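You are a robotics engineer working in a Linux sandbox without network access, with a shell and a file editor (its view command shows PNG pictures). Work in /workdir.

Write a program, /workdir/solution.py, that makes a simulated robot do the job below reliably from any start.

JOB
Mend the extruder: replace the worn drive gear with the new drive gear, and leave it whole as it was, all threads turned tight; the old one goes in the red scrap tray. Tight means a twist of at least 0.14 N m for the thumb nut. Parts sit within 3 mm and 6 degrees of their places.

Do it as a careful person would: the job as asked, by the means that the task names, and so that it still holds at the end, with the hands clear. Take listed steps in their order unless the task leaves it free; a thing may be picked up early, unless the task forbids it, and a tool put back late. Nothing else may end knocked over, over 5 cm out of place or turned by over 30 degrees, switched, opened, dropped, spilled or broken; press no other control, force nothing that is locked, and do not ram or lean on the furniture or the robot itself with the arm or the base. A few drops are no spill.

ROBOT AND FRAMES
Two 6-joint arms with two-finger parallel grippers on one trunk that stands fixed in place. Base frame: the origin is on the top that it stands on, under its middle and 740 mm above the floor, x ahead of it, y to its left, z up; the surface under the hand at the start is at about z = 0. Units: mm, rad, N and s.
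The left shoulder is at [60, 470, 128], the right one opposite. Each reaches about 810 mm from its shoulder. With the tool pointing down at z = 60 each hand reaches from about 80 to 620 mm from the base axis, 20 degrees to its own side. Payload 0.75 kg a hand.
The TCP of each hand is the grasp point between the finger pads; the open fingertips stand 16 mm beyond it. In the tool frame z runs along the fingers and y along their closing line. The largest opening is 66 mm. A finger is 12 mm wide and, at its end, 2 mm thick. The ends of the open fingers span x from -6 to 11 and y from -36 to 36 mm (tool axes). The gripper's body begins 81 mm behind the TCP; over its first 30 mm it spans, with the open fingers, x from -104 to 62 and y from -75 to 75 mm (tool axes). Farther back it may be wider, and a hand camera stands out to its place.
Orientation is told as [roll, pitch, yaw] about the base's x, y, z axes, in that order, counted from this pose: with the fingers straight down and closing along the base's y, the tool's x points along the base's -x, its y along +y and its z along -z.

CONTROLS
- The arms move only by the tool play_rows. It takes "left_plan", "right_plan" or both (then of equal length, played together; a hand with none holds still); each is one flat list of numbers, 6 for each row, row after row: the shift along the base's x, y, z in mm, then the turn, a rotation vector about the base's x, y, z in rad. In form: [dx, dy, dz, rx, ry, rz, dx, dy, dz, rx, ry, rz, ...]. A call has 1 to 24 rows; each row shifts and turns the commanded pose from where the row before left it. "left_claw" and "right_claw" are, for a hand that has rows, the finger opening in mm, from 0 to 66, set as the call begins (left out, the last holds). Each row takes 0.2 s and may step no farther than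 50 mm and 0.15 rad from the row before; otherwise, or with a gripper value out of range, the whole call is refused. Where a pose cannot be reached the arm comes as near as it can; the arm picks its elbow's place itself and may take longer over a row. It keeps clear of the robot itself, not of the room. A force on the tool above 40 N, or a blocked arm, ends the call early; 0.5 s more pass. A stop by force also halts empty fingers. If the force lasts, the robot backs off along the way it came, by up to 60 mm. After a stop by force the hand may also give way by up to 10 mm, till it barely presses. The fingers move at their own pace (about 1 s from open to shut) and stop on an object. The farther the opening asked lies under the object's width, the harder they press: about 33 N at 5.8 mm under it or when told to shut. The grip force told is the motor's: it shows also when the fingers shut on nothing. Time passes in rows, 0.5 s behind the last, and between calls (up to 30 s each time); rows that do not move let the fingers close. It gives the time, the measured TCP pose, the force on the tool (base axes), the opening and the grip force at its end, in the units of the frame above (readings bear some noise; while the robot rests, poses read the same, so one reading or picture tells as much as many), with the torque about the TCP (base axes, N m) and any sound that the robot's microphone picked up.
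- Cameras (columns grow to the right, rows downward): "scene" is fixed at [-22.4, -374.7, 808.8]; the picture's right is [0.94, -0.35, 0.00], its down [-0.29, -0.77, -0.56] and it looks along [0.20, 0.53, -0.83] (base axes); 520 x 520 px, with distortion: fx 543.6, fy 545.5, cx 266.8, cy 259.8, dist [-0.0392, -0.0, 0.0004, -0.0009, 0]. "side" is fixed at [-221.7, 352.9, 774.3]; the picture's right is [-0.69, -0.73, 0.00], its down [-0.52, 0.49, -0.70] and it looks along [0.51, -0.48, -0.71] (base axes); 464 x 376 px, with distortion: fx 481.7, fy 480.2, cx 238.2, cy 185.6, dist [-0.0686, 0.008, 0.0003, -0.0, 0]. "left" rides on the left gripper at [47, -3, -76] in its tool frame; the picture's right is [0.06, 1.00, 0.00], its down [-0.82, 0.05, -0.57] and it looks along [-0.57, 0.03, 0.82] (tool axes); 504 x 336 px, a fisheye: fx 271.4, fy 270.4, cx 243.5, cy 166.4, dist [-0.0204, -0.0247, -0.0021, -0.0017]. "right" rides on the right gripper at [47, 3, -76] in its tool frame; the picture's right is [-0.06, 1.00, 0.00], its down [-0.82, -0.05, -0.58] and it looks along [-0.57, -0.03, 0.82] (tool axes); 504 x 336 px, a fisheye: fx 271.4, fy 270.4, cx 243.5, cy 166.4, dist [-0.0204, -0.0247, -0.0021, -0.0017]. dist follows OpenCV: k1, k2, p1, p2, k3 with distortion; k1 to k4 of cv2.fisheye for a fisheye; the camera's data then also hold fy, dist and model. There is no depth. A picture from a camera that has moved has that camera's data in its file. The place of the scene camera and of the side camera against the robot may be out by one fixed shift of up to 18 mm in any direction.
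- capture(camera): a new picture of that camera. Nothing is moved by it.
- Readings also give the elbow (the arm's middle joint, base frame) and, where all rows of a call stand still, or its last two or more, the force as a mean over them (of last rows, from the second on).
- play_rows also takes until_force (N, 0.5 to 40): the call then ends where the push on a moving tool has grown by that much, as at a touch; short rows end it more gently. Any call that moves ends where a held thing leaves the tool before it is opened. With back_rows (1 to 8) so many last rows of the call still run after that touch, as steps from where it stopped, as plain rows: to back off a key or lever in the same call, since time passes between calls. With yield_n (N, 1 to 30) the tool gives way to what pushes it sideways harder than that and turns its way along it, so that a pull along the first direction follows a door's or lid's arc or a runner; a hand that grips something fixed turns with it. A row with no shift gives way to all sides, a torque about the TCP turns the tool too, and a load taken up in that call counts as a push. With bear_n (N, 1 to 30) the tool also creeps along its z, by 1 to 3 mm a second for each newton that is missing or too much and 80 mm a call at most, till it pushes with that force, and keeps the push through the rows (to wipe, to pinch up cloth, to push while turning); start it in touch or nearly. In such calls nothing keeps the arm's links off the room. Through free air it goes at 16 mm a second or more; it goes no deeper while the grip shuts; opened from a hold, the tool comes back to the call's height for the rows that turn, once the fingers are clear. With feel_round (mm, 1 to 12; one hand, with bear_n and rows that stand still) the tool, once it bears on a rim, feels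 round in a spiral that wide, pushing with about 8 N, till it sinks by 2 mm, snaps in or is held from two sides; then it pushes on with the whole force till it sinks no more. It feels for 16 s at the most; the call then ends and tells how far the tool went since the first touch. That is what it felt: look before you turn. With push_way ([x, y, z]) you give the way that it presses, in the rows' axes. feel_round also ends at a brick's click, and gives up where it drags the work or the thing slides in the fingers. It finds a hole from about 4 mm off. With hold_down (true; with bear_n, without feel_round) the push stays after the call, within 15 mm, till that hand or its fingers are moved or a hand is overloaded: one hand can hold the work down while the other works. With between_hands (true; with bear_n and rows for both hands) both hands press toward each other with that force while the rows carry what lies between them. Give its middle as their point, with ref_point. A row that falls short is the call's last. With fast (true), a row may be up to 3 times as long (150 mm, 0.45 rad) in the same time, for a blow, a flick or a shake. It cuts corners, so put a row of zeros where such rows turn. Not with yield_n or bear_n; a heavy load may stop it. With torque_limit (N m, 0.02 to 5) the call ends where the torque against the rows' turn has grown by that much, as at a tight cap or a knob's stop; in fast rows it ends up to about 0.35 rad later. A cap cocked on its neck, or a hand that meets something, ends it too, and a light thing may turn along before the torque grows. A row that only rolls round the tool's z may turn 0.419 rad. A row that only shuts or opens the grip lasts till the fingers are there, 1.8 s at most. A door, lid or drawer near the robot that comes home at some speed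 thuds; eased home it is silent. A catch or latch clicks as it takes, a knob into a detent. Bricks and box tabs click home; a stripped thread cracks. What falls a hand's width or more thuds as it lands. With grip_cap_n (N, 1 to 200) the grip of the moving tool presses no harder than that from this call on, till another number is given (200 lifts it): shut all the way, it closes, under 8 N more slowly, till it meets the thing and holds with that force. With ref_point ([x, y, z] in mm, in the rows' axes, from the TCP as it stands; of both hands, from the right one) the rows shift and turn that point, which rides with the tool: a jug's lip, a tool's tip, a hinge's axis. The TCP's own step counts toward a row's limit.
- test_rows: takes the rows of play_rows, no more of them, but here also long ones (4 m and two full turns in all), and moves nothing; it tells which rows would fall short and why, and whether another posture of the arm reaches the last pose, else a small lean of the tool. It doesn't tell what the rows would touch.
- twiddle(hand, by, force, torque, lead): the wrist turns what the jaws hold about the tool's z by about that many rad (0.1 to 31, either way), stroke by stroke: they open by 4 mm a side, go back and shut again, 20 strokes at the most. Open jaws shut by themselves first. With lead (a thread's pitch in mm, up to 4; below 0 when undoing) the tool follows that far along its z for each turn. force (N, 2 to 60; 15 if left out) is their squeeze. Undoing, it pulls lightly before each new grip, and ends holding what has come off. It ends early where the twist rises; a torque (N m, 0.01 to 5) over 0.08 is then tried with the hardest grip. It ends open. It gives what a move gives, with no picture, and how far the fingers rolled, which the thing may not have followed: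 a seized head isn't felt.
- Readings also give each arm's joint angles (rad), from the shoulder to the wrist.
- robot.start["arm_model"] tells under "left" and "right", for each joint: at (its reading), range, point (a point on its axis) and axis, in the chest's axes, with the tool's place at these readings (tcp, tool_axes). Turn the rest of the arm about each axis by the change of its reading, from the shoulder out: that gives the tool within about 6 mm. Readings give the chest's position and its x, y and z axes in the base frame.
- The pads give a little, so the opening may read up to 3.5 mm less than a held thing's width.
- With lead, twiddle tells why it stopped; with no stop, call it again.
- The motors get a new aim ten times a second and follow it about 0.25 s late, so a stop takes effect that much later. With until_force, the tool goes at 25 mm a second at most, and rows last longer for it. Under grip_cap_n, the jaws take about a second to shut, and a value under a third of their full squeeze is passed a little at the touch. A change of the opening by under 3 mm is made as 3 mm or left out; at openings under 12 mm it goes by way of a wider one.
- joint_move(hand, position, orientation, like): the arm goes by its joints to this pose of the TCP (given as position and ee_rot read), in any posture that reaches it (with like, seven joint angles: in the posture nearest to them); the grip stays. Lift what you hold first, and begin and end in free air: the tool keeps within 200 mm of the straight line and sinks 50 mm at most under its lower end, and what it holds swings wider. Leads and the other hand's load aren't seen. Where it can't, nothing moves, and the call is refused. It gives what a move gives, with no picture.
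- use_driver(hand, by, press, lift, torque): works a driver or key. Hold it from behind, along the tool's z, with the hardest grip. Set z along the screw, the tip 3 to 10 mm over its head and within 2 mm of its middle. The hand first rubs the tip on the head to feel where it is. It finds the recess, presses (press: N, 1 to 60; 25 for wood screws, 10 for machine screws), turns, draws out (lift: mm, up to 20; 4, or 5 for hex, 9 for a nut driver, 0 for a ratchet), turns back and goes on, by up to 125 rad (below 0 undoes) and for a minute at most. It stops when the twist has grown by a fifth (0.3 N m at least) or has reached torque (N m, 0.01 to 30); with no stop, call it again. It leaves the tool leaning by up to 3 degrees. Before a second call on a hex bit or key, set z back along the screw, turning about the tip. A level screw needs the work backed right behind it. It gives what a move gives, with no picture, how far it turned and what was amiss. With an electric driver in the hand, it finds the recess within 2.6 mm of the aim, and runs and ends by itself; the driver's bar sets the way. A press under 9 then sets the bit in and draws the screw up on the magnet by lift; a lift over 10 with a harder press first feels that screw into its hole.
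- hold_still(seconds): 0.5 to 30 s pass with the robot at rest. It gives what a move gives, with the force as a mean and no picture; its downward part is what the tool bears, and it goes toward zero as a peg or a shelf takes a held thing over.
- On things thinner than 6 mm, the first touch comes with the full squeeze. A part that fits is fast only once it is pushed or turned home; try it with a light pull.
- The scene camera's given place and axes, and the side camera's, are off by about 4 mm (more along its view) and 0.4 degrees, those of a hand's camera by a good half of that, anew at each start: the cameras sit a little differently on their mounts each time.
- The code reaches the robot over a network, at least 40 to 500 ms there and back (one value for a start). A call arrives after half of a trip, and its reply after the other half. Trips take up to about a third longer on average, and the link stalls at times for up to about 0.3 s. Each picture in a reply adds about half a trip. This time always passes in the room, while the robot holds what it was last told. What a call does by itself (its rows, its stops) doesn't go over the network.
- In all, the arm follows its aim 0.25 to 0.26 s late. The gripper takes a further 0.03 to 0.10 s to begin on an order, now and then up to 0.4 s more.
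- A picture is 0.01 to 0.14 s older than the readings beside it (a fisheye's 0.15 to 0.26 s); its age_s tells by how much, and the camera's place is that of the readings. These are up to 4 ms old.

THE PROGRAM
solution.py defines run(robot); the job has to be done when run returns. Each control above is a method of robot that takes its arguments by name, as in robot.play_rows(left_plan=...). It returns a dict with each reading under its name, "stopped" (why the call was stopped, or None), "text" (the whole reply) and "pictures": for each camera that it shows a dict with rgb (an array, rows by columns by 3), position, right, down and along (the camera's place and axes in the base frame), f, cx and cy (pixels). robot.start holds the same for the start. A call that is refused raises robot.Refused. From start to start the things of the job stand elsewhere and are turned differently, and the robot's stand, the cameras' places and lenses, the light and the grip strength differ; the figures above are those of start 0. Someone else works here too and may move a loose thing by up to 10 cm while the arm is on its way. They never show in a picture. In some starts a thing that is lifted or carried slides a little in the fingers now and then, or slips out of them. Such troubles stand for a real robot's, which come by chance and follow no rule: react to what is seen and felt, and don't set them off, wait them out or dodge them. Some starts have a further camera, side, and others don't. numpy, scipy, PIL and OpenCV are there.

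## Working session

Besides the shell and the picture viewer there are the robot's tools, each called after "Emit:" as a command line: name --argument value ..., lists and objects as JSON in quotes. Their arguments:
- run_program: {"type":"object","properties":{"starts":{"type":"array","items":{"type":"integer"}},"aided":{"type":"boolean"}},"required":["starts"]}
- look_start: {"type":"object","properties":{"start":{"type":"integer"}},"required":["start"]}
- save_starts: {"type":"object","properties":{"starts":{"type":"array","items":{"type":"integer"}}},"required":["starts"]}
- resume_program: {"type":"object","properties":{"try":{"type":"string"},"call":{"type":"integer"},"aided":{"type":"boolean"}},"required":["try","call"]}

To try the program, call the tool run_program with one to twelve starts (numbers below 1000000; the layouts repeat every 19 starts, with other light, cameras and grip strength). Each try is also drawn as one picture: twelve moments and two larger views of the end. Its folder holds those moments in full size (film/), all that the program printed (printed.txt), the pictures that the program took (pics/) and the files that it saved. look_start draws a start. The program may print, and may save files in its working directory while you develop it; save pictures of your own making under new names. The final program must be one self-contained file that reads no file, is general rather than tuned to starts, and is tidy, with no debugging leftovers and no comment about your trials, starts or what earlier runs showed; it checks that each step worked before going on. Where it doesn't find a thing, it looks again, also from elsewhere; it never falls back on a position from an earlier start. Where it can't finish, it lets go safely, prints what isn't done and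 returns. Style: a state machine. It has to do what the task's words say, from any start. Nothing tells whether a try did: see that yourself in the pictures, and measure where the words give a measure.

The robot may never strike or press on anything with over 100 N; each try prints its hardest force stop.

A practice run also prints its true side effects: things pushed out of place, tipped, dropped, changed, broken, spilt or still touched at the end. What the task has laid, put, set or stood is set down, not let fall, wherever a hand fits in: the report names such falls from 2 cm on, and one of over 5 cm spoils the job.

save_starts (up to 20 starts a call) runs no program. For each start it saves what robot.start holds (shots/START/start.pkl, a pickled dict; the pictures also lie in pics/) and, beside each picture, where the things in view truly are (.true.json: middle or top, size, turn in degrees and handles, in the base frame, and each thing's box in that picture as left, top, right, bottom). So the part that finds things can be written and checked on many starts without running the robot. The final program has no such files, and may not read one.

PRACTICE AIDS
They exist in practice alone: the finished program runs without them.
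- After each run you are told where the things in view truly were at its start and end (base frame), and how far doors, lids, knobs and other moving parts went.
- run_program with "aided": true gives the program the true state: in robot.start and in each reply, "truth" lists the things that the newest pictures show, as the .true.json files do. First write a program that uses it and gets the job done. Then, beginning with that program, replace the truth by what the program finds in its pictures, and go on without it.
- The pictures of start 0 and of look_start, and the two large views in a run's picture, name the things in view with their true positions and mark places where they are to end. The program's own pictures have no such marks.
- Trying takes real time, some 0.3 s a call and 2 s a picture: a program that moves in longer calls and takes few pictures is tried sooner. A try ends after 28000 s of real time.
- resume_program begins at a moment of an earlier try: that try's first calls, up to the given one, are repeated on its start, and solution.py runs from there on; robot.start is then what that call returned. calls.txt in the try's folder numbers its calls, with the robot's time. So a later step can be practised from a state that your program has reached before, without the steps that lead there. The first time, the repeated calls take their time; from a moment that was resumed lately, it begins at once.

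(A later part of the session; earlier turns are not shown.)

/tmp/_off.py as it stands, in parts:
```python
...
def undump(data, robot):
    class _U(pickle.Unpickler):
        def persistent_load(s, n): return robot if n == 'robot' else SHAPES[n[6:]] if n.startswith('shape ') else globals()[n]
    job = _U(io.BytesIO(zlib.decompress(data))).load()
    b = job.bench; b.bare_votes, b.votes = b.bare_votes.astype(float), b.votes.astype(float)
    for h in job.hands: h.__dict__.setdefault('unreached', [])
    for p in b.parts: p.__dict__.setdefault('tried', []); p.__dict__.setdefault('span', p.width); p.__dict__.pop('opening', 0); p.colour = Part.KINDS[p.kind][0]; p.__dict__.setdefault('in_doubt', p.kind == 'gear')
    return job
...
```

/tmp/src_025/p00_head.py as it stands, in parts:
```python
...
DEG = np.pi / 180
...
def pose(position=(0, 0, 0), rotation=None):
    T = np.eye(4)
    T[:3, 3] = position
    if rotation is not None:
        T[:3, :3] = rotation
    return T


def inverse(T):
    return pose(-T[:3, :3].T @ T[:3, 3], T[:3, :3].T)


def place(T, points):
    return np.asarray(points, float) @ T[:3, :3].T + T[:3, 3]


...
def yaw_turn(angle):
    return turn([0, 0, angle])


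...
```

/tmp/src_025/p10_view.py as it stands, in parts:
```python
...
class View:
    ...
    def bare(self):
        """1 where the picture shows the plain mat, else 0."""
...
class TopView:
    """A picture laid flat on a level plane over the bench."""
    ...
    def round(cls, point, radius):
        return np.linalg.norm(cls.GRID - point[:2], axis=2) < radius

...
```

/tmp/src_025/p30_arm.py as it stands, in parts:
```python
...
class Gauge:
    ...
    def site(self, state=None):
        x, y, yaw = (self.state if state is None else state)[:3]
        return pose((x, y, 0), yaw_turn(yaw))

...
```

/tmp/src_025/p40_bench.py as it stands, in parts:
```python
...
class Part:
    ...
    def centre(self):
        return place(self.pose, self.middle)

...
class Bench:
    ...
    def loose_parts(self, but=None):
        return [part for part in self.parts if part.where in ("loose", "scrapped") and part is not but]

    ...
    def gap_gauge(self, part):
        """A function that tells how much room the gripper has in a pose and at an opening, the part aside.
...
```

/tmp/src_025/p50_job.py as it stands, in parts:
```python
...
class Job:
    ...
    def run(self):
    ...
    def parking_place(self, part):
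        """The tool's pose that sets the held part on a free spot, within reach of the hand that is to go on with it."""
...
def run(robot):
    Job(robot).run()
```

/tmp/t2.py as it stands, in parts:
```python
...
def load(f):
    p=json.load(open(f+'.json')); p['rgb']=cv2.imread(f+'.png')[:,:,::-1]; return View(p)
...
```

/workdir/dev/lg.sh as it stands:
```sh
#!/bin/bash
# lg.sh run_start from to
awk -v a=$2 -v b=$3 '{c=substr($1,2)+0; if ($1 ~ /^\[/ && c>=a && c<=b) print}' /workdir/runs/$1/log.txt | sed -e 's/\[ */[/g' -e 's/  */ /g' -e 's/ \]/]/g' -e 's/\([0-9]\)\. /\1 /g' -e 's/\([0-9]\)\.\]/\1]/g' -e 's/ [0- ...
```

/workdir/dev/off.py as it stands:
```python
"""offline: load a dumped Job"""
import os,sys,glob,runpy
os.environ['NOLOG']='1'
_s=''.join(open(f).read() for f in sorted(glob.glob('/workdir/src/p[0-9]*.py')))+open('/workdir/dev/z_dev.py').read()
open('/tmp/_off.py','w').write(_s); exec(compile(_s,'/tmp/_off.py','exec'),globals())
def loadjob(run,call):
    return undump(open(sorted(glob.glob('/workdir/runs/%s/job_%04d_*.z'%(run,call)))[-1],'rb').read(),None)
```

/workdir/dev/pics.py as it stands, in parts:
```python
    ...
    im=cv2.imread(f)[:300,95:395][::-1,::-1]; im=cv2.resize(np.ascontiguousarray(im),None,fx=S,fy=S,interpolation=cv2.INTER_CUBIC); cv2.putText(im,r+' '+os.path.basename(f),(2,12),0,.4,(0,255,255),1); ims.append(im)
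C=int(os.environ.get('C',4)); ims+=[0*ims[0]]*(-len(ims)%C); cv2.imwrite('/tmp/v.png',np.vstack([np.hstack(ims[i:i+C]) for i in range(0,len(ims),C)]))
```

```bash
cd /workdir; W=175 dev/lg.sh 026_start31 1066 1109; python3 - <<'E'
import json,glob
for s in range(19):
    for f in glob.glob('/workdir/shots/%d/pics/*.true.json'%s):
        T=json.load(open(f)); T=T if isinstance(T,list) else T.get('things',T)
        L=[t for t in T if 'leaflet' in t['name']]
        if L: print(s,{k:v for k,v in L[0].items() if k not in('name','box')}); break
E
```

```text
1068 fit 249 frame ag 0.81 n 849 moved [-1.5 -0.5 -0.1 0.1 -0.1 -0.1]
1068 fit 250 nut ag 0.74 n 112 moved [-0.2 -0.3 0.6 -0 0 0]
1068 fit 251 nut ag 0.73 n 112 moved [-0.2 -2.4 3.3 -0 0 0]
1068 fit 252 nut ag 0.21 n 112 moved [-0.1 0.2 -0 0 0 0]
1068 seated thumb nut True [0 0 0]
1068 STATE pick_up ('thumb nut', 'loose')
1069 move r travel [196 -207.9 120.5] miss [1.7 -1.6 -0.2 -0.4 0 -0.3] F [-0.2 1 0.7] op 36.4
1071 fit 253 nut ag 0.59 n 113 moved [0.1 0.2 -0.1 -0 -0 -0]
1071 spot thumb nut (np.False_,) view 1071 (array([195.9, -208 , 7.3]), array([0., 0., 1])) 0.31
1071 STATE search ('thumb nut', 'lost')
1072 move r travel [196 -207.9 170] miss [-0.2 0.9 1.8 0.2 -0.2 0.3] F [0.6 0 -2.3] op 66.0
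1074 spot thumb nut () view 1074 None 0.00
1075 move r travel [196 -277.9 170] miss [0 -1.7 -1.2 -0 0.2 -0.2] F [0.9 1.9 1.4] op 66.0
1077 spot thumb nut () view 1077 (array([196.2, -220 , 10.7]), array([-0.71, 0.71, 0])) 0.21
1078 move r travel [196 -207.9 170] miss [0 1.4 1.1 0.2 -0.2 -0.2] F [-0.5 -3 -0.5] op 66.0
1080 spot thumb nut () view 1080 (array([393 , 28.1, 10.5]), array([-0.91, 0.4 , 0])) 0.55
1081 move r travel [196 -207.9 170] miss [-0.8 0.9 -0.5 -0.1 0.3 0.2] F [1.1 1.4 0.5] op 66.0
1083 spot thumb nut () view 1083 (array([413.5, 21.1, 10.3]), array([-0.75, 0.66, 0])) 0.69
1083 STATE pick_up ('thumb nut', 'loose')
1084 move r travel [230 -330 230] miss [1.2 0.4 2.9 0.2 -0.4 -0.2] F [0.3 0 -0.8] op 66.0
1085 move l travel [404 29.5 121.8] miss [1.4 1.1 -7.9 0.6 0.4 0.3] F [1.9 -2.4 4.1] op 35.9
1087 fit 254 nut ag 0.28 n 120 moved [1.7 0.7 0.6 -0 -0.2 0.3]
1087 spot thumb nut (np.False_,) view 1087 (array([482.7, 180.1, 10.2]), array([-0.69, 0.72, 0])) 0.62
1087 STATE pick_up ('thumb nut', 'loose')
1088 move l travel [480.7 182.3 122.2] miss [2.2 2.6 1.7 -0.2 0 0.3] F [0 0.1 5.4] op 35.9
1090 fit 255 nut ag 0.08 n 121 moved [0 -0.9 -0.6 -0 -0.4 0.5]
1090 spot thumb nut (np.False_,) view 1090 (array([529.9, 156.8, 10]), array([-1 , 0.04, 0])) 0.71
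1090 STATE pick_up ('thumb nut', 'loose')
1091 move l travel [526.9 156.9 122] miss [1.1 1.1 -5.6 0.1 0.5 0.1] F [1 -3.5 6] op 35.9
1093 fit 256 nut ag 0.12 n 120 moved [-1.2 3.9 2.5 0.1 -0.1 0.1]
1093 spot thumb nut (np.False_,) view 1093 None 0.00
1093 STATE search ('thumb nut', 'lost')
1094 move l travel [290 156.8 170] miss [-1.7 -0.1 6.6 -0.7 -0.7 -0.7] F [2 -3.1 0.4] op 66.0
1096 spot thumb nut () view 1096 None 0.00
1097 move l travel [290 226.8 170] miss [-1.3 -2 3.4 -0.4 -0.6 -0.2] F [2 -3.2 0.2] op 66.0
1099 spot thumb nut () view 1099 None 0.00
1100 move l travel [290 156.8 170] miss [0.3 -0.6 0.6 0 -0.1 -0.1] F [-1.8 2.9 -0.8] op 66.0
1102 spot thumb nut () view 1102 None 0.00
1103 move l travel [290 156.8 170] miss [-0.8 -1.4 0.2 -0.2 0 -0.2] F [1.6 -0.8 0.5] op 66.0
1105 spot thumb nut () view 1105 (array([197.2, -196.1, 11.2]), array([-0.06, -1 , 0])) 0.56
1106 move l travel [230 330 230] miss [-0.7 -0.1 -0.9 0 -0.1 0.1] F [1.1 -1.3 0.9] op 66.0
1107 move l travel [210 20 200] miss [0.9 0.6 0.7 0.3 0.3 -0] F [-2.1 5.1 -1.5] op 66.0
1109 spot thumb nut () view 1109 (array([559.3, -29.3, 11]), array([0.38, 0.92, 0])) 0.68
1109 STATE pick_up ('thumb nut', 'loose')
1109 TROUBLE pick_up Trouble there is no way to grasp the thumb nut
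1109 STATE recover ('thumb nut', 'loose')
0 {'centre': [452.0, 64.0, 133.0], 'size': [420.0, 193.0, 265.0], 'yaw': -84.0, 'tilt': 0, 'foot_top_z': [0.0, 265.0]}
1 {'centre': [509.0, 111.0, 133.0], 'size': [420.0, 193.0, 265.0], 'yaw': -80.0, 'tilt': 0, 'foot_top_z': [0.0, 265.0]}
2 {'centre': [543.0, 37.0, 133.0], 'size': [420.0, 193.0, 265.0], 'yaw': -87.0, 'tilt': 0, 'foot_top_z': [0.0, 265.0]}
3 {'centre': [473.0, 110.0, 133.0], 'size': [420.0, 193.0, 265.0], 'yaw': -82.0, 'tilt': 0, 'foot_top_z': [0.0, 265.0]}
4 {'centre': [487.0, 99.0, 133.0], 'size': [420.0, 193.0, 265.0], 'yaw': -91.0, 'tilt': 0, 'foot_top_z': [0.0, 265.0]}
5 {'centre': [481.0, 114.0, 133.0], 'size': [420.0, 193.0, 265.0], 'yaw': -89.0, 'tilt': 0, 'foot_top_z': [0.0, 265.0]}
6 {'centre': [483.0, 133.0, 133.0], 'size': [420.0, 193.0, 265.0], 'yaw': -91.0, 'tilt': 0, 'foot_top_z': [0.0, 265.0]}
7 {'centre': [469.0, 183.0, 133.0], 'size': [420.0, 193.0, 265.0], 'yaw': -107.0, 'tilt': 0, 'foot_top_z': [0.0, 265.0]}
8 {'centre': [412.0, 94.0, 133.0], 'size': [420.0, 193.0, 265.0], 'yaw': -92.0, 'tilt': 0, 'foot_top_z': [0.0, 265.0]}
9 {'centre': [496.0, 20.0, 133.0], 'size': [420.0, 193.0, 265.0], 'yaw': -84.0, 'tilt': 0, 'foot_top_z': [0.0, 265.0]}
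10 {'centre': [584.0, 113.0, 133.0], 'size': [420.0, 193.0, 265.0], 'yaw': -82.0, 'tilt': 0, 'foot_top_z': [0.0, 265.0]}
11 {'centre': [577.0, 48.0, 133.0], 'size': [420.0, 193.0, 265.0], 'yaw': -84.0, 'tilt': 0, 'foot_top_z': [0.0, 265.0]}
12 {'centre': [459.0, 97.0, 133.0], 'size': [420.0, 193.0, 265.0], 'yaw': -107.0, 'tilt': 0, 'foot_top_z': [0.0, 265.0]}
13 {'centre': [430.0, 69.0, 133.0], 'size': [420.0, 193.0, 265.0], 'yaw': -98.0, 'tilt': 0, 'foot_top_z': [0.0, 265.0]}
14 {'centre': [458.0, 172.0, 133.0], 'size': [420.0, 193.0, 265.0], 'yaw': -97.0, 'tilt': 0, 'foot_top_z': [0.0, 265.0]}
15 {'centre': [560.0, 62.0, 133.0], 'size': [420.0, 193.0, 265.0], 'yaw': -82.0, 'tilt': 0, 'foot_top_z': [0.0, 265.0]}
16 {'centre': [491.0, 24.0, 133.0], 'size': [420.0, 193.0, 265.0], 'yaw': -83.0, 'tilt': 0, 'foot_top_z': [0.0, 265.0]}
17 {'centre': [583.0, 117.0, 133.0], 'size': [420.0, 193.0, 265.0], 'yaw': -90.0, 'tilt': 0, 'foot_top_z': [0.0, 265.0]}
18 {'centre': [404.0, 203.0, 133.0], 'size': [420.0, 193.0, 265.0], 'yaw': -91.0, 'tilt': 0, 'foot_top_z': [0.0, 265.0]}
```

```bash
cd /workdir; for s in 22 26 30; do echo == $s; W=130 dev/lg.sh 026_start$s 0 2000 | grep -E "move" | awk '{x=$5; sub(/\[/,"",x); if (x+0>335) print}' | grep -E "travel|lift " | head -12; done; W=150 dev/lg.sh 026_start30 704 722; W=150 dev/lg.sh 026_start26 436 476 | grep -v " fit "
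```

```text
== 22
== 26
== 30
480 move l travel [362.3 15.7 143] miss [-0.8 -0.2 -0.5 0 0 -0.1] F [-4.8 6 -2.2] op 14.7
496 move l lift [360.3 6.6 62.7] miss [-0.8 1.5 -0.6 0.1 -0 0] F [-1.1 -0.4 -2] op 30.8
719 move r lift [534.1 -204.3 138] miss [0.4 11.1 13.4 1.2 -1.9 1.1] F [-2.2 1.8 4.9] op 26.9
720 move r lift [534.1 -204.3 138] miss [-5.5 15.4 5.5 1.1 -0.9 2] F [-1.9 -1 -1.6] op 26.9
723 move r travel [548.1 -244.2 80.9] miss [0.9 0.1 0 0.1 0.1 -0.3] F [1.8 0.9 0.6] op 26.9
704 TEXT heard: thud
705 grip 0 -> 0.0 25.6 F [-1 -2 -1.2]
705 DROP spacer [247.18 -178.91 138.45]
705 TROUBLE fit Trouble the right arm was stopped: DROP spacer
705 STATE recover ('spacer', 'held')
707 grip 19.0 -> 19.1 0.1 F [-1.1 -1.7 -0.5]
708 STATE search ('spacer', 'lost')
709 move r travel [247.2 -180.5 170] miss [0.9 0.6 0.5 -0.1 0 0] F [0.1 0 -2.3] op 66.0
711 spot spacer () view 711 (array([-43.3, -154.6, 6.6]), array([0., -1., 0])) 0.30
712 move r travel [247.2 -250.5 170] miss [-0.6 -0.6 -1.7 0 -0 0.3] F [1.7 3.2 1.6] op 65.8
714 spot spacer () view 714 (array([511.9, -164.1, 6.8]), array([0.41, -0.91, 0])) 0.73
714 STATE pick_up ('spacer', 'loose')
716 TROUBLE pick_up Trouble the right arm did not get where it was sent
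716 STATE recover ('spacer', 'loose')
718 grip 26.9 -> 26.9 0.0 F [0 6.4 15]
719 move r lift [534.1 -204.3 138] miss [0.4 11.1 13.4 1.2 -1.9 1.1] F [-2.2 1.8 4.9] op 26.9
720 move r lift [534.1 -204.3 138] miss [-5.5 15.4 5.5 1.1 -0.9 2] F [-1.9 -1 -1.6] op 26.9
721 STATE pick_up ('spacer', 'loose')
437 grip 22.5 -> 22.9 0.1 F [1.3 -0.3 0]
438 STATE search ('worn gear', 'lost')
439 move l travel [259 55.6 138] miss [2.2 -0.2 0.6 0 0.2 -0.2] F [0.4 -4.4 1.8] op 65.8
441 spot worn gear (True,) view 441 (array([262 , 61.1, 39.2]), array([0., 0., 1])) 0.61
442 move l travel [276.9 63.1 138] miss [-0.8 -0.1 -0.5 0.1 -0.2 0.3] F [-0.9 1.8 0.7] op 65.8
444 spot worn gear (True,) view 444 (array([292.2, 76.2, 38.7]), array([0.02, -1 , 0])) 0.50
445 move l travel [241 63.1 138] miss [-0.6 -0.5 -0.5 -0.1 0.1 -0.5] F [1.1 -3.8 0.5] op 65.8
447 spot worn gear (True,) view 447 (array([241.7, 65.2, 38.4]), array([-0.03, -1 , 0])) 0.65
447 STATE pick_up ('worn gear', 'loose')
449 move l travel [289.1 63.6 139.8] miss [0.1 -0.6 1 -0.1 -0.3 0] F [-3.4 2.8 -0.2] op 32.8
451 spot worn gear (np.True_,) view 451 (array([293 , 82.9, 38.2]), array([-0.02, -1 , 0])) 0.49
452 move l pick_up [264.3 61.5 85] miss [-0.4 1.1 -2 0.3 0.1 0.1] F [3 -3.4 -0.1] op 32.8
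454 spot worn gear (np.True_,) view 454 (array([269.6, 60.8, 39.5]), array([0., 0., 1])) 0.51
455 move l pick_up [252.7 62.1 59.4] miss [0.8 0.8 -2.3 0.2 0.4 0.3] F [0 -1.3 4.7] op 32.8
457 spot worn gear (np.True_,) view 457 (array([266.8, 64.3, 38.2]), array([0.32, -0.95, 0])) 0.45
457 side worn gear False []
458 grip 25 -> 24.9 0.1 F [0 0.9 3.9]
459 move l settle [251.3 58.6 56.8] miss [0.9 0.6 -2.3 0 0.2 0.1] F [-4.7 3.6 4.8] op 24.9
460 move l settle [251.3 58.6 56.8] miss [1 1.1 -1.2 0.2 0 0.2] F [-3.6 1.9 5.2] op 24.9
461 move l settle [251.3 58.6 56.8] miss [0.9 0.8 0.5 0.1 0.1 0] F [-1.8 -1.1 5.4] op 24.9
462 move l settle [251.3 58.6 56.8] miss [1.6 -0.3 0.8 -0.2 -0.4 0.3] F [-2.4 1.5 1.8] op 24.9
463 move l settle [251.3 58.6 56.8] miss [0 -1.5 1 -0.4 -0.2 -0.3] F [-0.8 -0.1 -0.8] op 24.9
464 move l feel [249.3 58.6 52.2] miss [-2.8 0.2 -0.2 0.1 0.1 -0.2] F [-1.1 0.2 3.9] op 24.9
465 move l feel [247.6 58.6 48.6] miss [-2.8 -0.1 -0.7 0.2 0.1 -0.2] F [1.1 -1.9 3.6] op 24.9
466 move l settle [247.6 58.6 48.6] miss [-2.7 -0.1 -0.6 0.2 0.1 -0.2] F [1.3 -2.2 3.4] op 24.9
467 move l settle [247.6 58.6 48.6] miss [-2.1 -0.2 -0 0.2 -0.2 -0.3] F [2.3 -0.9 3.7] op 24.9
468 move l settle [247.6 58.6 48.6] miss [-1.7 -1.2 0.2 -0.1 -0.1 -0.2] F [1.2 -1.6 -0.1] op 24.9
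468 TRUE scrap tray [158.0, -23.0, 14.0] 0 thought [240.9 58.5 38.5] 90
469 grip 0 -> 13.9 33.1 F [3.7 -2.2 0.9]
470 TROUBLE pick_up Trouble the left arm did not get where it was sent
470 STATE recover ('worn gear', 'held')
472 STOPPED stopped in row 2 (left hand): the force on the tool passed its limit at 44 N (the readings are from after the stop); the commanded pose is
472 TROUBLE recover Trouble the left arm was stopped: stopped in row 2 (left hand): the force on the tool passed its limit at 44 N (the readings are f
472 STATE recover ('worn gear', 'held')
474 move l feel [249.3 60.3 52.1] miss [0 0.1 4 -0 0.1 0.1] F [-3.2 1 -13.9] op 13.9
475 move l feel [249.3 60.3 56.1] miss [0 0.2 7.9 -0.1 0.1 0.1] F [-2.3 -0.9 -19.3] op 13.9
```

```bash
cd /workdir; cat > dev/views.py <<'E'
"""views.py run:id[:name] ... -> /tmp/v.png with truth marks"""
import sys,pickle,cv2,numpy as np
ims=[]
for a in sys.argv[1:]:
    run,ids,*name=a.split(':')
    for i in ids.split(','):
        p=pickle.load(open('/workdir/runs/%s/v%04d.pkl'%(run,int(i)),'rb')); im=cv2.imdecode(p['rgb'],1)[...,::-1].copy()
        cv2.putText(im,'%s %s'%(run[4:],i),(5,15),0,.5,(0,255,255),1); ims.append(im)
        if name: print(run,i,[(t['name'],t.get('centre'),t.get('tilt')) for t in p['truth'] or [] if name[0] in t['name']])
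n=2 if len(ims)<5 else 3
while len(ims)%n: ims.append(ims[0]*0)
cv2.imwrite('/tmp/v.png',np.vstack([np.hstack(ims[i:i+n]) for i in range(0,len(ims),n)]))
E
python3 dev/views.py 026_start26:441,447:worn 026_start31:1071:nut 026_start25:387:sink; W=150 dev/lg.sh 026_start26 476 600 | grep -E "STATE|spot|TRUE|DROP|thud"
```

```text
026_start26 441 [('worn drive gear', [130.0, 116.0, 7.0], 90)]
026_start26 447 [('worn drive gear', [130.0, 116.0, 7.0], 90)]
026_start31 1071 [('thumb nut', [225.0, -40.0, 93.0], 0), ('thumb nut', [194.0, -209.0, 7.0], 0)]
026_start25 387 [('heat sink', [205.0, 31.0, 58.0], 0)]
480 STATE search ('worn gear', 'lost')
483 spot worn gear (True,) view 483 (array([262.2, 61.4, 38.2]), array([0.06, -1 , 0])) 0.48
486 spot worn gear (True,) view 486 (array([260.5, 57 , 38.2]), array([1 , 0.01, 0])) 0.51
489 spot worn gear (True,) view 489 (array([294.1, 80.7, 39.4]), array([0., 0., 1])) 0.51
492 spot worn gear () view 492 (array([134.9, 115.8, 8.1]), array([0.93, 0.37, 0])) 0.81
492 STATE pick_up ('worn gear', 'loose')
506 TRUE worn drive gear [130.0, 116.0, 7.0] 90 thought [133.8 116.9 7] 90
510 STATE set_down ('worn gear', 'held')
513 TEXT heard: thud
514 DROP worn gear [167.44 126.78 137.1]
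514 TROUBLE set_down Trouble the left arm was stopped: DROP worn gear
514 STATE recover ('worn gear', 'held')
517 STATE search ('worn gear', 'lost')
520 spot worn gear () view 520 (array([90.3, 148 , 8.7]), array([0., 0., 1])) 0.86
520 STATE pick_up ('worn gear', 'loose')
535 TRUE worn drive gear [86.0, 148.0, 9.0] 180 thought [90 148.2 8.1] 180
539 STATE scrap ('worn gear', 'held')
541 TEXT heard: thud
542 DROP worn gear [161.97 -21.18 139.92]
542 TROUBLE scrap Trouble the left arm was stopped: DROP worn gear
542 STATE recover ('worn gear', 'held')
545 STATE search ('worn gear', 'lost')
548 spot worn gear () view 548 (array([149.9, -1.2, 12.5]), array([0., 0., 1])) 0.88
548 STATE pick_up ('worn gear', 'loose')
561 TRUE worn drive gear [146.0, -1.0, 13.0] 180 thought [150 -1.3 12.1] 180
565 STATE scrap ('worn gear', 'held')
583 STATE pick_up ('new gear', 'loose')
595 TRUE new drive gear [92.0, 84.0, 9.0] 0 thought [96.6 84.4 6.5] 0
599 STATE fit ('new gear', 'held')
```

View /tmp/v.png

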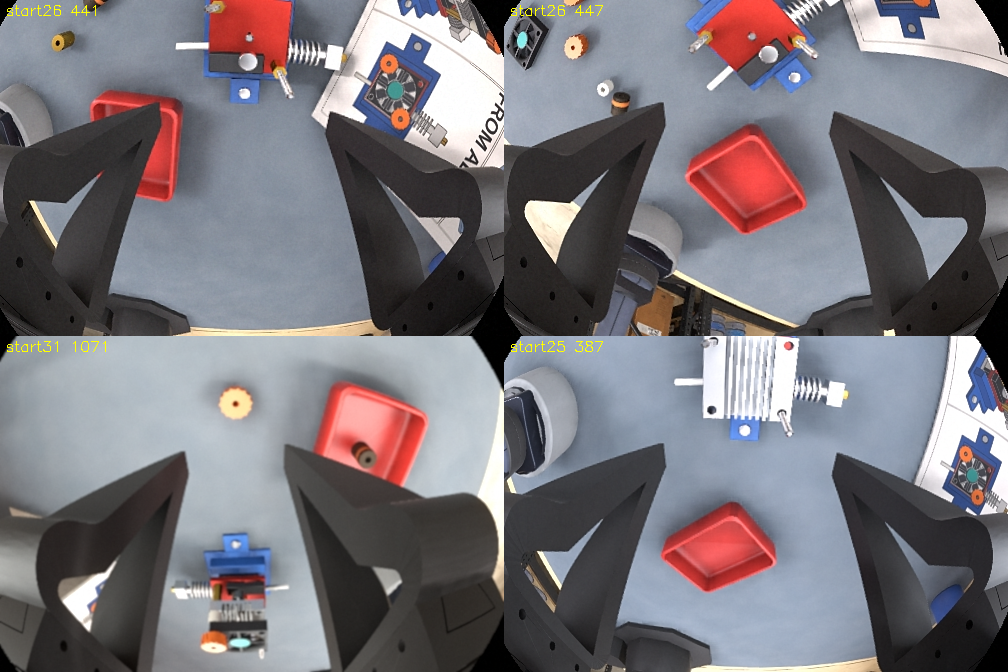

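```bash
cd /workdir; cat > dev/moved.py <<'E'
"""moved.py runs... : when did bystanders move (from truth in the saved views)"""
import sys,glob,pickle,numpy as np
for d in sys.argv[1:]:
    last={}; out=[]
    for f in sorted(glob.glob(d+'/v*.pkl')):
        p=pickle.load(open(f,'rb'))
        for t in p.get('truth') or []:
            if any(w in t['name'] for w in ('leaflet','oil','pen pot')) or t['name']=='scrap tray':
                c=np.array(t['centre']); n=t['name']
                if n in last and np.linalg.norm(c-last[n][0])>1.5: out.append('%s %s..%d %s'%(n,last[n][1],p['id'],(c-last[n][0])[:2]))
                last[n]=(c,p['id'])
    if out: print(d,out[:6])
E
python3 dev/moved.py runs/02[1456]_*
```

```text
runs/024_start26 ['scrap tray 460..470 [-1. -5.]']
runs/026_start22 ['extruder leaflet 636..639 [ 6. -7.]', 'extruder leaflet 639..652 [ 3. -5.]']
runs/026_start26 ['extruder leaflet 457..483 [ 4. -2.]']
runs/026_start30 ['oil can 714..725 [15. 22.]']
runs/026_start31 ['scrap tray 514..523 [-2.  0.]', 'extruder leaflet 1083..1087 [ 14. -13.]', 'extruder leaflet 1087..1090 [63. 18.]', 'extruder leaflet 1090..1093 [61. 11.]', 'extruder leaflet 1093..1096 [-2.  0.]']
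```

```bash
cd /workdir; W=150 dev/lg.sh 026_start22 566 660 | grep -E "STATE|travel|TEXT|TRUE|pick_up|let_down| lift "; cat > /tmp/q.py <<'E'
import sys; sys.path.insert(0,'/workdir/dev')
import off; from off import *
import json
ims=[]
for run in '021_start0 021_start8 021_start18 026_start22 026_start26 026_start30 026_start31 021_start14'.split():
    f=sorted(glob.glob('/workdir/runs/%s/job_*.z'%run))[0]; j=undump(open(f,'rb').read(),None); b=j.bench
    im=np.dstack([b.bare()*200,b.bare()*200,(b.votes<0.01)*200]).astype(np.uint8)
    for v in sorted(glob.glob('/workdir/runs/%s/v*.pkl'%run)):
        L=[t for t in pickle.load(open(v,'rb'))['truth'] or [] if 'leaflet' in t['name']]
        if L:
            t=L[0]; P=place(pose(t['centre'],yaw_turn(t['yaw']*DEG)),[(210,96,0),(-210,96,0),(-210,-96,0),(210,-96,0)]); c=((P[:,:2]-TopView.GRID[0,0])/2)[:,::-1].astype(np.int32); cv2.polylines(im,[c],True,(0,255,0)); break
    ims.append(cv2.resize(im[::-1,::-1],None,fx=.7,fy=.7,interpolation=cv2.INTER_AREA))
cv2.imwrite('/tmp/v.png',np.vstack([np.hstack(ims[:4]),np.hstack(ims[4:])]))
E
python3 /tmp/q.py
```

```text
567 move l pick_up [145 352.6 24.9] miss [-0.4 0.3 0.5 0.2 -0.1 -0] F [0.5 -0.3 1.2] op 30.0
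573 TRUE new drive gear [131.0, 368.0, 7.0] 90 thought [132.4 366.8 7.7] 90
575 move l lift [140.2 358.5 41.4] miss [2.3 -3.1 1.8 -0.7 -0.4 0.1] F [-0.3 0.2 -2.9] op 14.2
577 STATE set_down ('new gear', 'held')
578 TEXT left hand out of reach, approached as far as the arm can: row 3 (row 3: the arm would meet the robot's body; short by 14.0 mm and 0.0 rad)
580 STATE recover ('new gear', 'held')
585 move l lift [186.2 336.3 138] miss [2.1 0.4 3.4 0.3 -0 0.3] F [0.2 0.4 -3] op 14.2
586 STATE set_down ('new gear', 'held')
587 move l travel [304.2 269.2 121] miss [0.9 -0.3 -0.4 -0.4 0.1 0.4] F [-0.1 0 0.8] op 14.2
590 move l let_down [304.2 269.2 35] miss [-1.2 -0.7 0.3 -0 0 -0.3] F [0.9 -0.2 1.4] op 14.2
593 move l let_down [304.1 270.3 26.2] miss [0.3 -0 0.7 -0 -0.2 -0.2] F [0.1 -0.5 1] op 14.2
601 move l lift [308.1 269.6 55.3] miss [-1.3 -0 -0.6 -0.1 0.2 -0.3] F [0.6 -0.6 -0.8] op 30.2
601 STATE pick_up ('new gear', 'loose')
603 move l travel [306.2 256.2 123.9] miss [0.7 -0.6 -0.3 -0.1 -0.5 0.1] F [0.9 -0.7 0.9] op 30.2
606 move l pick_up [305.9 255.9 63.6] miss [-0.1 0.4 0.1 0.4 0.1 0.1] F [-0.1 0.3 1.3] op 30.2
609 move l pick_up [305.9 255.9 36.2] miss [0.1 0 0 0.1 -0.2 0.1] F [-0.1 -0.7 0.8] op 30.2
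611 TROUBLE pick_up Trouble the new gear lies the other way up
611 STATE recover ('new gear', 'loose')
615 move l lift [305.5 256.2 138] miss [-0.3 0.2 -0.4 -0.1 -0.2 0.2] F [-0.4 0.6 -2.1] op 30.2
616 STATE pick_up ('new gear', 'loose')
617 move l travel [245 223.3 96.5] miss [0.6 0.3 -0.4 0.4 -0.3 -0.2] F [-0.5 -0.7 1.1] op 30.2
620 move l pick_up [277.5 242.2 48.8] miss [0.3 0.3 0.1 -0 -0.3 0.1] F [-0.5 -0.6 1] op 30.2
623 move l pick_up [292 250.5 27.6] miss [-0.1 0.1 -0.6 -0.1 0.5 -0.1] F [-0.8 -0.6 2.2] op 30.2
628 TRUE new drive gear [305.0, 261.0, 9.0] 180 thought [305.8 258.4 10.7] 180
630 move l lift [298.8 253.7 43.1] miss [0.7 -0.5 1.7 -0.1 -0.2 0.6] F [-0.2 0.4 -2.7] op 15.0
632 STATE set_down ('new gear', 'held')
634 move l travel [309.5 313.4 115.5] miss [0.8 -1.3 0.6 -0.5 0.3 0.5] F [-0.3 -0.9 1.9] op 15.0
637 move l let_down [309.5 313.4 29.5] miss [-1.1 -2.8 -0 -0 0.2 -0.1] F [-0.4 0.6 2.7] op 15.0
640 move l let_down [309.8 313.4 20.5] miss [-0.4 -0.1 1.1 0 0 -0.4] F [-1.6 2.2 2.9] op 15.0
647 move l lift [309.7 313 51.8] miss [1.9 0.6 3.3 -0.2 -0.7 -0.6] F [0 0 -1.3] op 30.0
647 STATE pick_up ('new gear', 'loose')
650 move l travel [251.6 256.2 96.3] miss [1.9 -0.4 1.5 0.4 -0.6 -0.4] F [1.2 -0.1 2.4] op 30.0
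653 move l pick_up [276.7 279.6 47.9] miss [1.2 0.2 1.4 -0.2 -0.2 0.2] F [0.6 0.1 1.3] op 30.0
656 move l pick_up [288.3 292.4 25.2] miss [0.6 0.5 0.9 -0.2 0 -0] F [-0.5 -0.8 1.2] op 30.0
```

View /tmp/v.png

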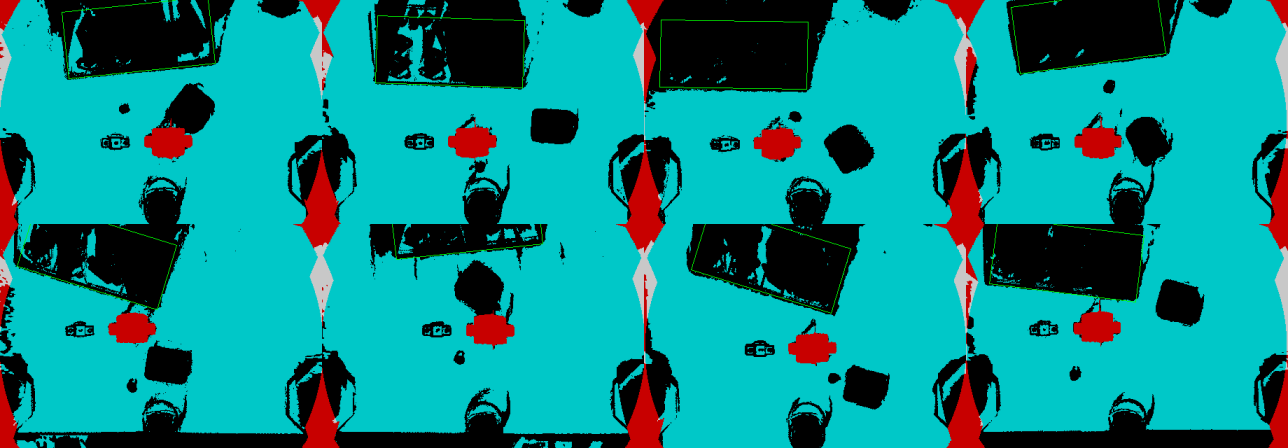

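```bash
cd /workdir; python3 - <<'E'
import pickle,cv2,numpy as np
p=pickle.load(open('runs/026_start31/v1071.pkl','rb')); im=cv2.imdecode(p['rgb'],1)
print(im[60,226:246:4].tolist(), im[100,235], im[20,450],im[150,480])
E
W=150 dev/lg.sh 026_start21 526 540 | cut -c1-120; echo; W=150 dev/lg.sh 026_start21 722 790 | grep -v "fit [0-9]* frame" | cut -c1-110
```

```text
[[255, 235, 171], [255, 237, 172], [255, 238, 173], [255, 236, 170], [254, 232, 164]] [182 191 198] [181 191 199] [223 225 219]
526 grip 0 -> 14.3 32.7 F [-1.6 1.1 5.1]
527 move r lift [117.6 -144.5 43] miss [0.3 -0.5 0.4 -0.3 -0 0.2] F [0.3 0.6 -1.5] op 14.3
529 fit 67 gear ag 0.80 n 87 moved [-0.1 -1.2 -0.6 0 0 -0]
529 hold new gear [3 0 10.7] lean 142.0
529 STATE set_down ('new gear', 'held')
531 move r travel [190.6 -147.8 117] miss [0.3 0.5 0.8 0.6 0.5 -0.2] F [0.7 0.2 1.2] op 14.3
533 fit 68 gear ag 0.74 n 86 moved [0 -0 0.2 0.4 0 -0]
533 hold new gear [2.9 0 10.9] lean 142.4
534 move r let_down [190.6 -147.8 31] miss [-0.4 1.2 1.1 -0 0.3 0] F [1 0 0.4] op 14.3
536 fit 69 gear ag 0.74 n 86 moved [-0.1 -0.1 0.1 0.2 0 -0]
536 hold new gear [3 -0 11] lean 142.6
537 move r let_down [190.6 -147.8 22.2] miss [-0 1.4 -5.3 -0.2 -0.5 0.3] F [-0.2 -4.4 10.6] op 14.3
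538 move r feel [190.6 -147.8 26] miss [-0 1.3 -1.6 -0.1 -0.6 0.4] F [0.1 -1.9 7.9] op 14.3
539 move r feel [190.6 -147.8 24.5] miss [-0 1.3 -3.1 -0.1 -0.7 0.3] F [0.8 -3 7.2] op 14.3
539 TROUBLE set_down Trouble something is in the way of the new gear
539 STATE recover ('new gear', 'held')

723 fit 121 spacer ag 0.46 n 65 moved [0 -0 -0 -0 -0 -0]
723 fit 122 spacer ag 0.46 n 65 moved [0 0.1 -0.4 -0.4 0 0]
723 hold spacer [4.5 0 12.3] lean 0.3
724 move r fit [277.3 -37.4 117.8] miss [2 0.1 0.4 0.2 -0.2 -0.1] F [-0.8 0.2 2.5] op 10.8
726 fit 124 spacer ag 0.45 n 65 moved [-0 -0 -0 0 -0 -0]
726 fit 125 spacer ag 0.43 n 65 moved [-0 -0.1 0.3 0.6 -0 -0]
726 hold spacer [4.6 -0 12.3] lean 0.3
727 move r settle [277.2 -37.4 115.8] miss [0.6 0.6 -1.4 0.3 0.1 -0.2] F [1 3.6 0.8] op 10.8
728 move r settle [277.2 -37.4 115.8] miss [0.1 -0.6 0.9 -0.4 -0.1 -0] F [0.2 1.4 0.5] op 10.8
729 move r settle [277.2 -37.4 115.8] miss [0.1 0.4 1.5 -0.1 -0 -0] F [-1.7 -2.6 -0.5] op 10.8
730 move r settle [277.2 -37.4 115.8] miss [-1.3 -0.1 -1.5 -0 0.2 -0.1] F [1 1.1 0.5] op 10.8
731 move r settle [277.2 -37.4 115.8] miss [0.3 0.9 -0.6 0.4 -0.1 -0.1] F [0.5 -0.4 -1] op 10.8
732 move r feel [277.2 -37.4 114.4] miss [-0.3 -0.9 -0.7 -0.2 0.2 -0] F [1.5 1 1] op 10.8
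733 move r feel [277.2 -37.4 112.5] miss [0.1 -1 -1.5 -0.2 0.1 -0.1] F [0.4 -1.4 6.2] op 10.8
734 move r feel [277.2 -37.4 110.6] miss [0.1 -1 -3.3 -0.2 0.1 -0.1] F [-0.3 -0.6 8.3] op 10.8
735 STOPPED stopped in row 2 (right hand): it sank and bears again, or is held from two sides; the commanded p
735 seek went [1.39 -3.5 -30.69] F [-0.6 1.4 2.8]
736 move r feel [277.2 -37.4 80.7] miss [-1.3 0.8 -2.3 0 -0.1 0.3] F [-1.6 -4.5 5.7] op 10.8
737 move r feel [277.2 -37.4 78.3] miss [-1.2 0.8 -4.8 -0.1 0.2 0.2] F [-0.2 -3 14] op 10.8
740 fit 127 spacer ag 0.42 n 64 moved [-0.1 -0 -0 0.1 0 0]
740 fit 128 spacer ag 0.44 n 64 moved [-0.1 -0 -0 1.1 -0 -0]
740 hold spacer [4.6 -0.1 12.3] lean 0.4
741 grip 27 -> 26.7 0.1 F [1 -0.4 0.6]
742 move r lift [278.2 -39 113.1] miss [-0.2 0.1 2.4 0.2 -0.2 0] F [0.1 0.3 -1.8] op 26.7
742 STATE check_seat ('spacer', 'askew')
745 fit 131 spacer ag 0.15 n 75 moved [-0.1 0.4 -0.5 0 -0 0]
745 fit 132 spacer ag 0.27 n 89 moved [0.3 -0.7 0.7 -0 -0 -0]
745 fit 133 spacer ag 0.47 n 89 moved [0 0.4 -0.4 -0 -0 -0]
745 seated spacer False [-0 0 8.6]
745 TROUBLE check_seat Trouble the spacer does not sit in its place
745 STATE recover ('spacer', 'askew')
747 grip 26.7 -> 26.7 0.2 F [-1.4 -2.2 -0.7]
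748 move r lift [279.5 -36 138] miss [-1 -0.4 -1.6 0 0.1 0.1] F [-0.4 -0.5 -2.4] op 26.7
749 STATE lift_off ('spacer', 'askew')
750 move r travel [277.2 -39.4 128] miss [1.1 1.2 -0.7 0.1 -0 0.1] F [1.7 4.3 -0.5] op 26.7
753 move r lift_off [277.3 -39.4 106.1] miss [-1.1 -0.1 0.2 0.1 0.2 -0.1] F [-0.4 0.4 1.2] op 26.7
756 move r settle [277.3 -39.4 104.1] miss [-1.3 0.5 -0.3 0 0.1 -0.1] F [1.3 3.6 0.6] op 26.7
757 move r settle [277.3 -39.4 104.1] miss [0.8 -0.4 1.5 -0.1 -0.1 -0.1] F [0.8 1.1 0] op 26.7
758 move r feel [277.3 -39.4 98.4] miss [0.6 -0.3 -1 0.1 -0.2 0.1] F [-0.7 -0.4 0.6] op 26.7
759 move r feel [277.3 -39.4 94.3] miss [-0.1 -0.1 -1.2 0.2 0.1 0.1] F [-0.8 0.4 0.3] op 26.7
760 move r feel [277.3 -39.4 90.1] miss [0.8 0.3 0 -0.1 0.1 0.1] F [0.8 0 0.7] op 26.7
761 move r settle [277.3 -39.4 90.1] miss [0.3 -0.5 0.8 0.2 -0 0.1] F [-1.7 -3.1 0.9] op 26.7
762 grip 0 -> 10.5 33.0 F [-1.1 -1.5 -0.2]
763 move r feel [277.3 -38.7 95] miss [-0.8 -0.5 -1.1 0.1 -0.2 0.2] F [0.6 1.3 -1.8] op 10.5
764 move r feel [277.3 -38.7 100.7] miss [-0.2 -0.7 0 0 0.1 -0] F [0.3 -0.1 -1.2] op 10.5
765 move r feel [277.3 -38.7 106.4] miss [-0.5 -0.7 -1.3 -0.1 0.1 0] F [-0.6 1.4 -0.4] op 10.5
766 move r feel [277.3 -38.7 112.1] miss [-0.4 0.3 -0.5 -0.2 0.1 0] F [0.2 -0.4 -1.8] op 10.5
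767 move r feel [277.3 -38.7 117.7] miss [-0.5 0.1 0.8 -0 -0 0] F [0.6 -0.7 -0.7] op 10.5
768 move r draw_off [277.3 -38.7 138] miss [0.2 -0.7 -1.1 -0.3 -0 0.1] F [0.3 0.5 -1] op 10.5
770 fit 136 spacer ag 0.19 n 62 moved [-0.1 -0.6 -0.3 -0.1 0 0]
770 fit 137 spacer ag 0.51 n 75 moved [-0.2 -5.1 1.5 2.7 -0.1 -0.1]
770 hold spacer [6.4 0 15.4] lean 2.5
770 STATE fit ('spacer', 'held')
771 move r travel [277.3 -36.1 132.1] miss [0.1 0 -0.1 0.5 0.2 0] F [2 4.8 0.2] op 10.5
773 fit 138 spacer ag 0.51 n 75 moved [0 -0 0.1 -0 0 0]
773 fit 139 spacer ag 0.51 n 74 moved [0 -0.4 1.6 0.6 -0 -0]
773 hold spacer [6.4 0.1 15.5] lean 2.5
774 move r fit [277.3 -36.2 121.2] miss [-0.3 0.6 0.6 -0.3 -0.1 -0] F [0 2.2 0.6] op 10.5
776 fit 141 spacer ag 0.44 n 74 moved [-0 0 0.1 -0 0 0]
776 fit 142 spacer ag 0.51 n 73 moved [-0 -0.3 2.1 -0.9 0.1 0]
776 hold spacer [6.3 0.1 15.5] lean 2.5
777 move r settle [277.3 -36.2 119.3] miss [-0.8 1 -0.8 -0.2 0.1 -0.1] F [-2.2 -2.6 1.4] op 10.5
778 move r settle [277.3 -36.2 119.3] miss [-0.1 -2.1 -0.9 -0.2 0.1 -0.1] F [0 -1.6 0.3] op 10.5
779 move r settle [277.3 -36.2 119.3] miss [0.7 -0.4 -0.9 -0.2 0.1 -0] F [1.6 3.6 1.1] op 10.5
780 move r settle [277.3 -36.2 119.3] miss [0.7 1.2 -1 0.1 -0.2 -0.1] F [-2 -3.4 1.3] op 10.5
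781 move r settle [277.3 -36.2 119.3] miss [-0.9 -0.7 -0.8 0.1 -0.2 0.2] F [-1.9 -3.8 1.8] op 10.5
782 move r feel [277.3 -36.2 118.1] miss [-0.8 -1 -2 -0.3 0.3 0.1] F [1.8 2.9 1.6] op 10.5
783 move r feel [277.3 -36.2 116.2] miss [-0 -1.8 -3.4 -0.7 0.5 -0.3] F [-0.3 -0.4 6.1] op 10.5
784 STOPPED stopped in row 2 (right hand): it sank and bears again, or is held from two sides; the commanded p
784 seek went [2.55 4.55 -29.93] F [0.3 1.4 2]
784 TROUBLE fit Trouble the spacer does not go on
784 STATE recover ('spacer', 'held')
786 move r feel [279.7 -30.2 93.8] miss [0.2 -0.5 -0.6 0.2 -0.2 0] F [1.1 0.9 -2.8] op 10.2
787 move r feel [279.7 -30.2 97.8] miss [0.8 0.5 -0.4 0.2 -0.3 0] F [0 0.6 -2.4] op 10.2
788 move r feel [279.7 -30.2 101.8] miss [-0.2 -0.6 -1.7 0.2 -0.1 -0] F [-0.6 -0.1 -1.6] op 10.2
789 move r lift [279.9 -29.7 138] miss [-0.4 -1.4 -1.2 0.1 0 0] F [0.2 0.3 -2.7] op 10.2
790 STATE fit ('spacer', 'held')
```

```bash
cd /workdir; cat > /tmp/q.py <<'E'
import sys; sys.path.insert(0,'/workdir/dev')
import off; from off import *
j=loadjob('026_start21',529); p=j.part; T=j.parking_place(p); print(T.round(2))
for o in j.bench.loose_parts(): print(o.name,o.centre().round(), 'in tool',place(inverse(T),o.centre()).round())
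print('site',j.gauge.state[:2], 'gap',j.bench.gap_gauge(p)(T,p.opening))
print('extruder in tool', place(inverse(T),place(j.gauge.site(),[(0,-62,3),(27,-34,18),(-27,-34,18),(27,-27,30),(20,-20,95),(72,-17,36)])).round())
v=pickle.load(open('runs/026_start21/v0536.pkl','rb')); print([(t['name'],t['centre']) for t in v['truth']])
E
python3 /tmp/q.py;  python3 dev/views.py 026_start21:533,536
```

```text
[[   0.62    0.03   -0.79  190.56]
 [   0.02   -1.     -0.02 -147.79]
 [  -0.79   -0.     -0.62   16.99]
 [   0.      0.      0.      1.  ]]
worn gear [ 373. -100.   12.] in tool [ 118.  -42. -142.]
heat sink [ 293. -291.    6.] in tool [ 69. 146. -71.]
spacer [ 220. -268.    6.] in tool [ 25. 121. -14.]
spacer [ 226. -200.    6.] in tool [ 30.  53. -19.]
fan [ 172. -207.    6.] in tool [-4. 59. 23.]
thumb nut [ 254. -212.    7.] in tool [ 46.  66. -43.]
thumb nut [ 269. -103.   10.] in tool [ 54. -42. -59.]
site [257.42 -21.65] gap 8.330956956428782
extruder in tool [[  53.  -62.  -45.]
 [  59.  -89.  -77.]
 [  25.  -91.  -34.]
 [  49.  -96.  -84.]
 [  -6. -103. -119.]
 [  72. -105. -123.]]Traceback (most recent call last):
  File "/tmp/q.py", line 7, in <module>
    v=pickle.load(open('runs/026_start21/v0536.pkl','rb')); print([(t['name'],t['centre']) for t in v['truth']])
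                                                                              ~^^^^^^^^^^
KeyError: 'centre'
```

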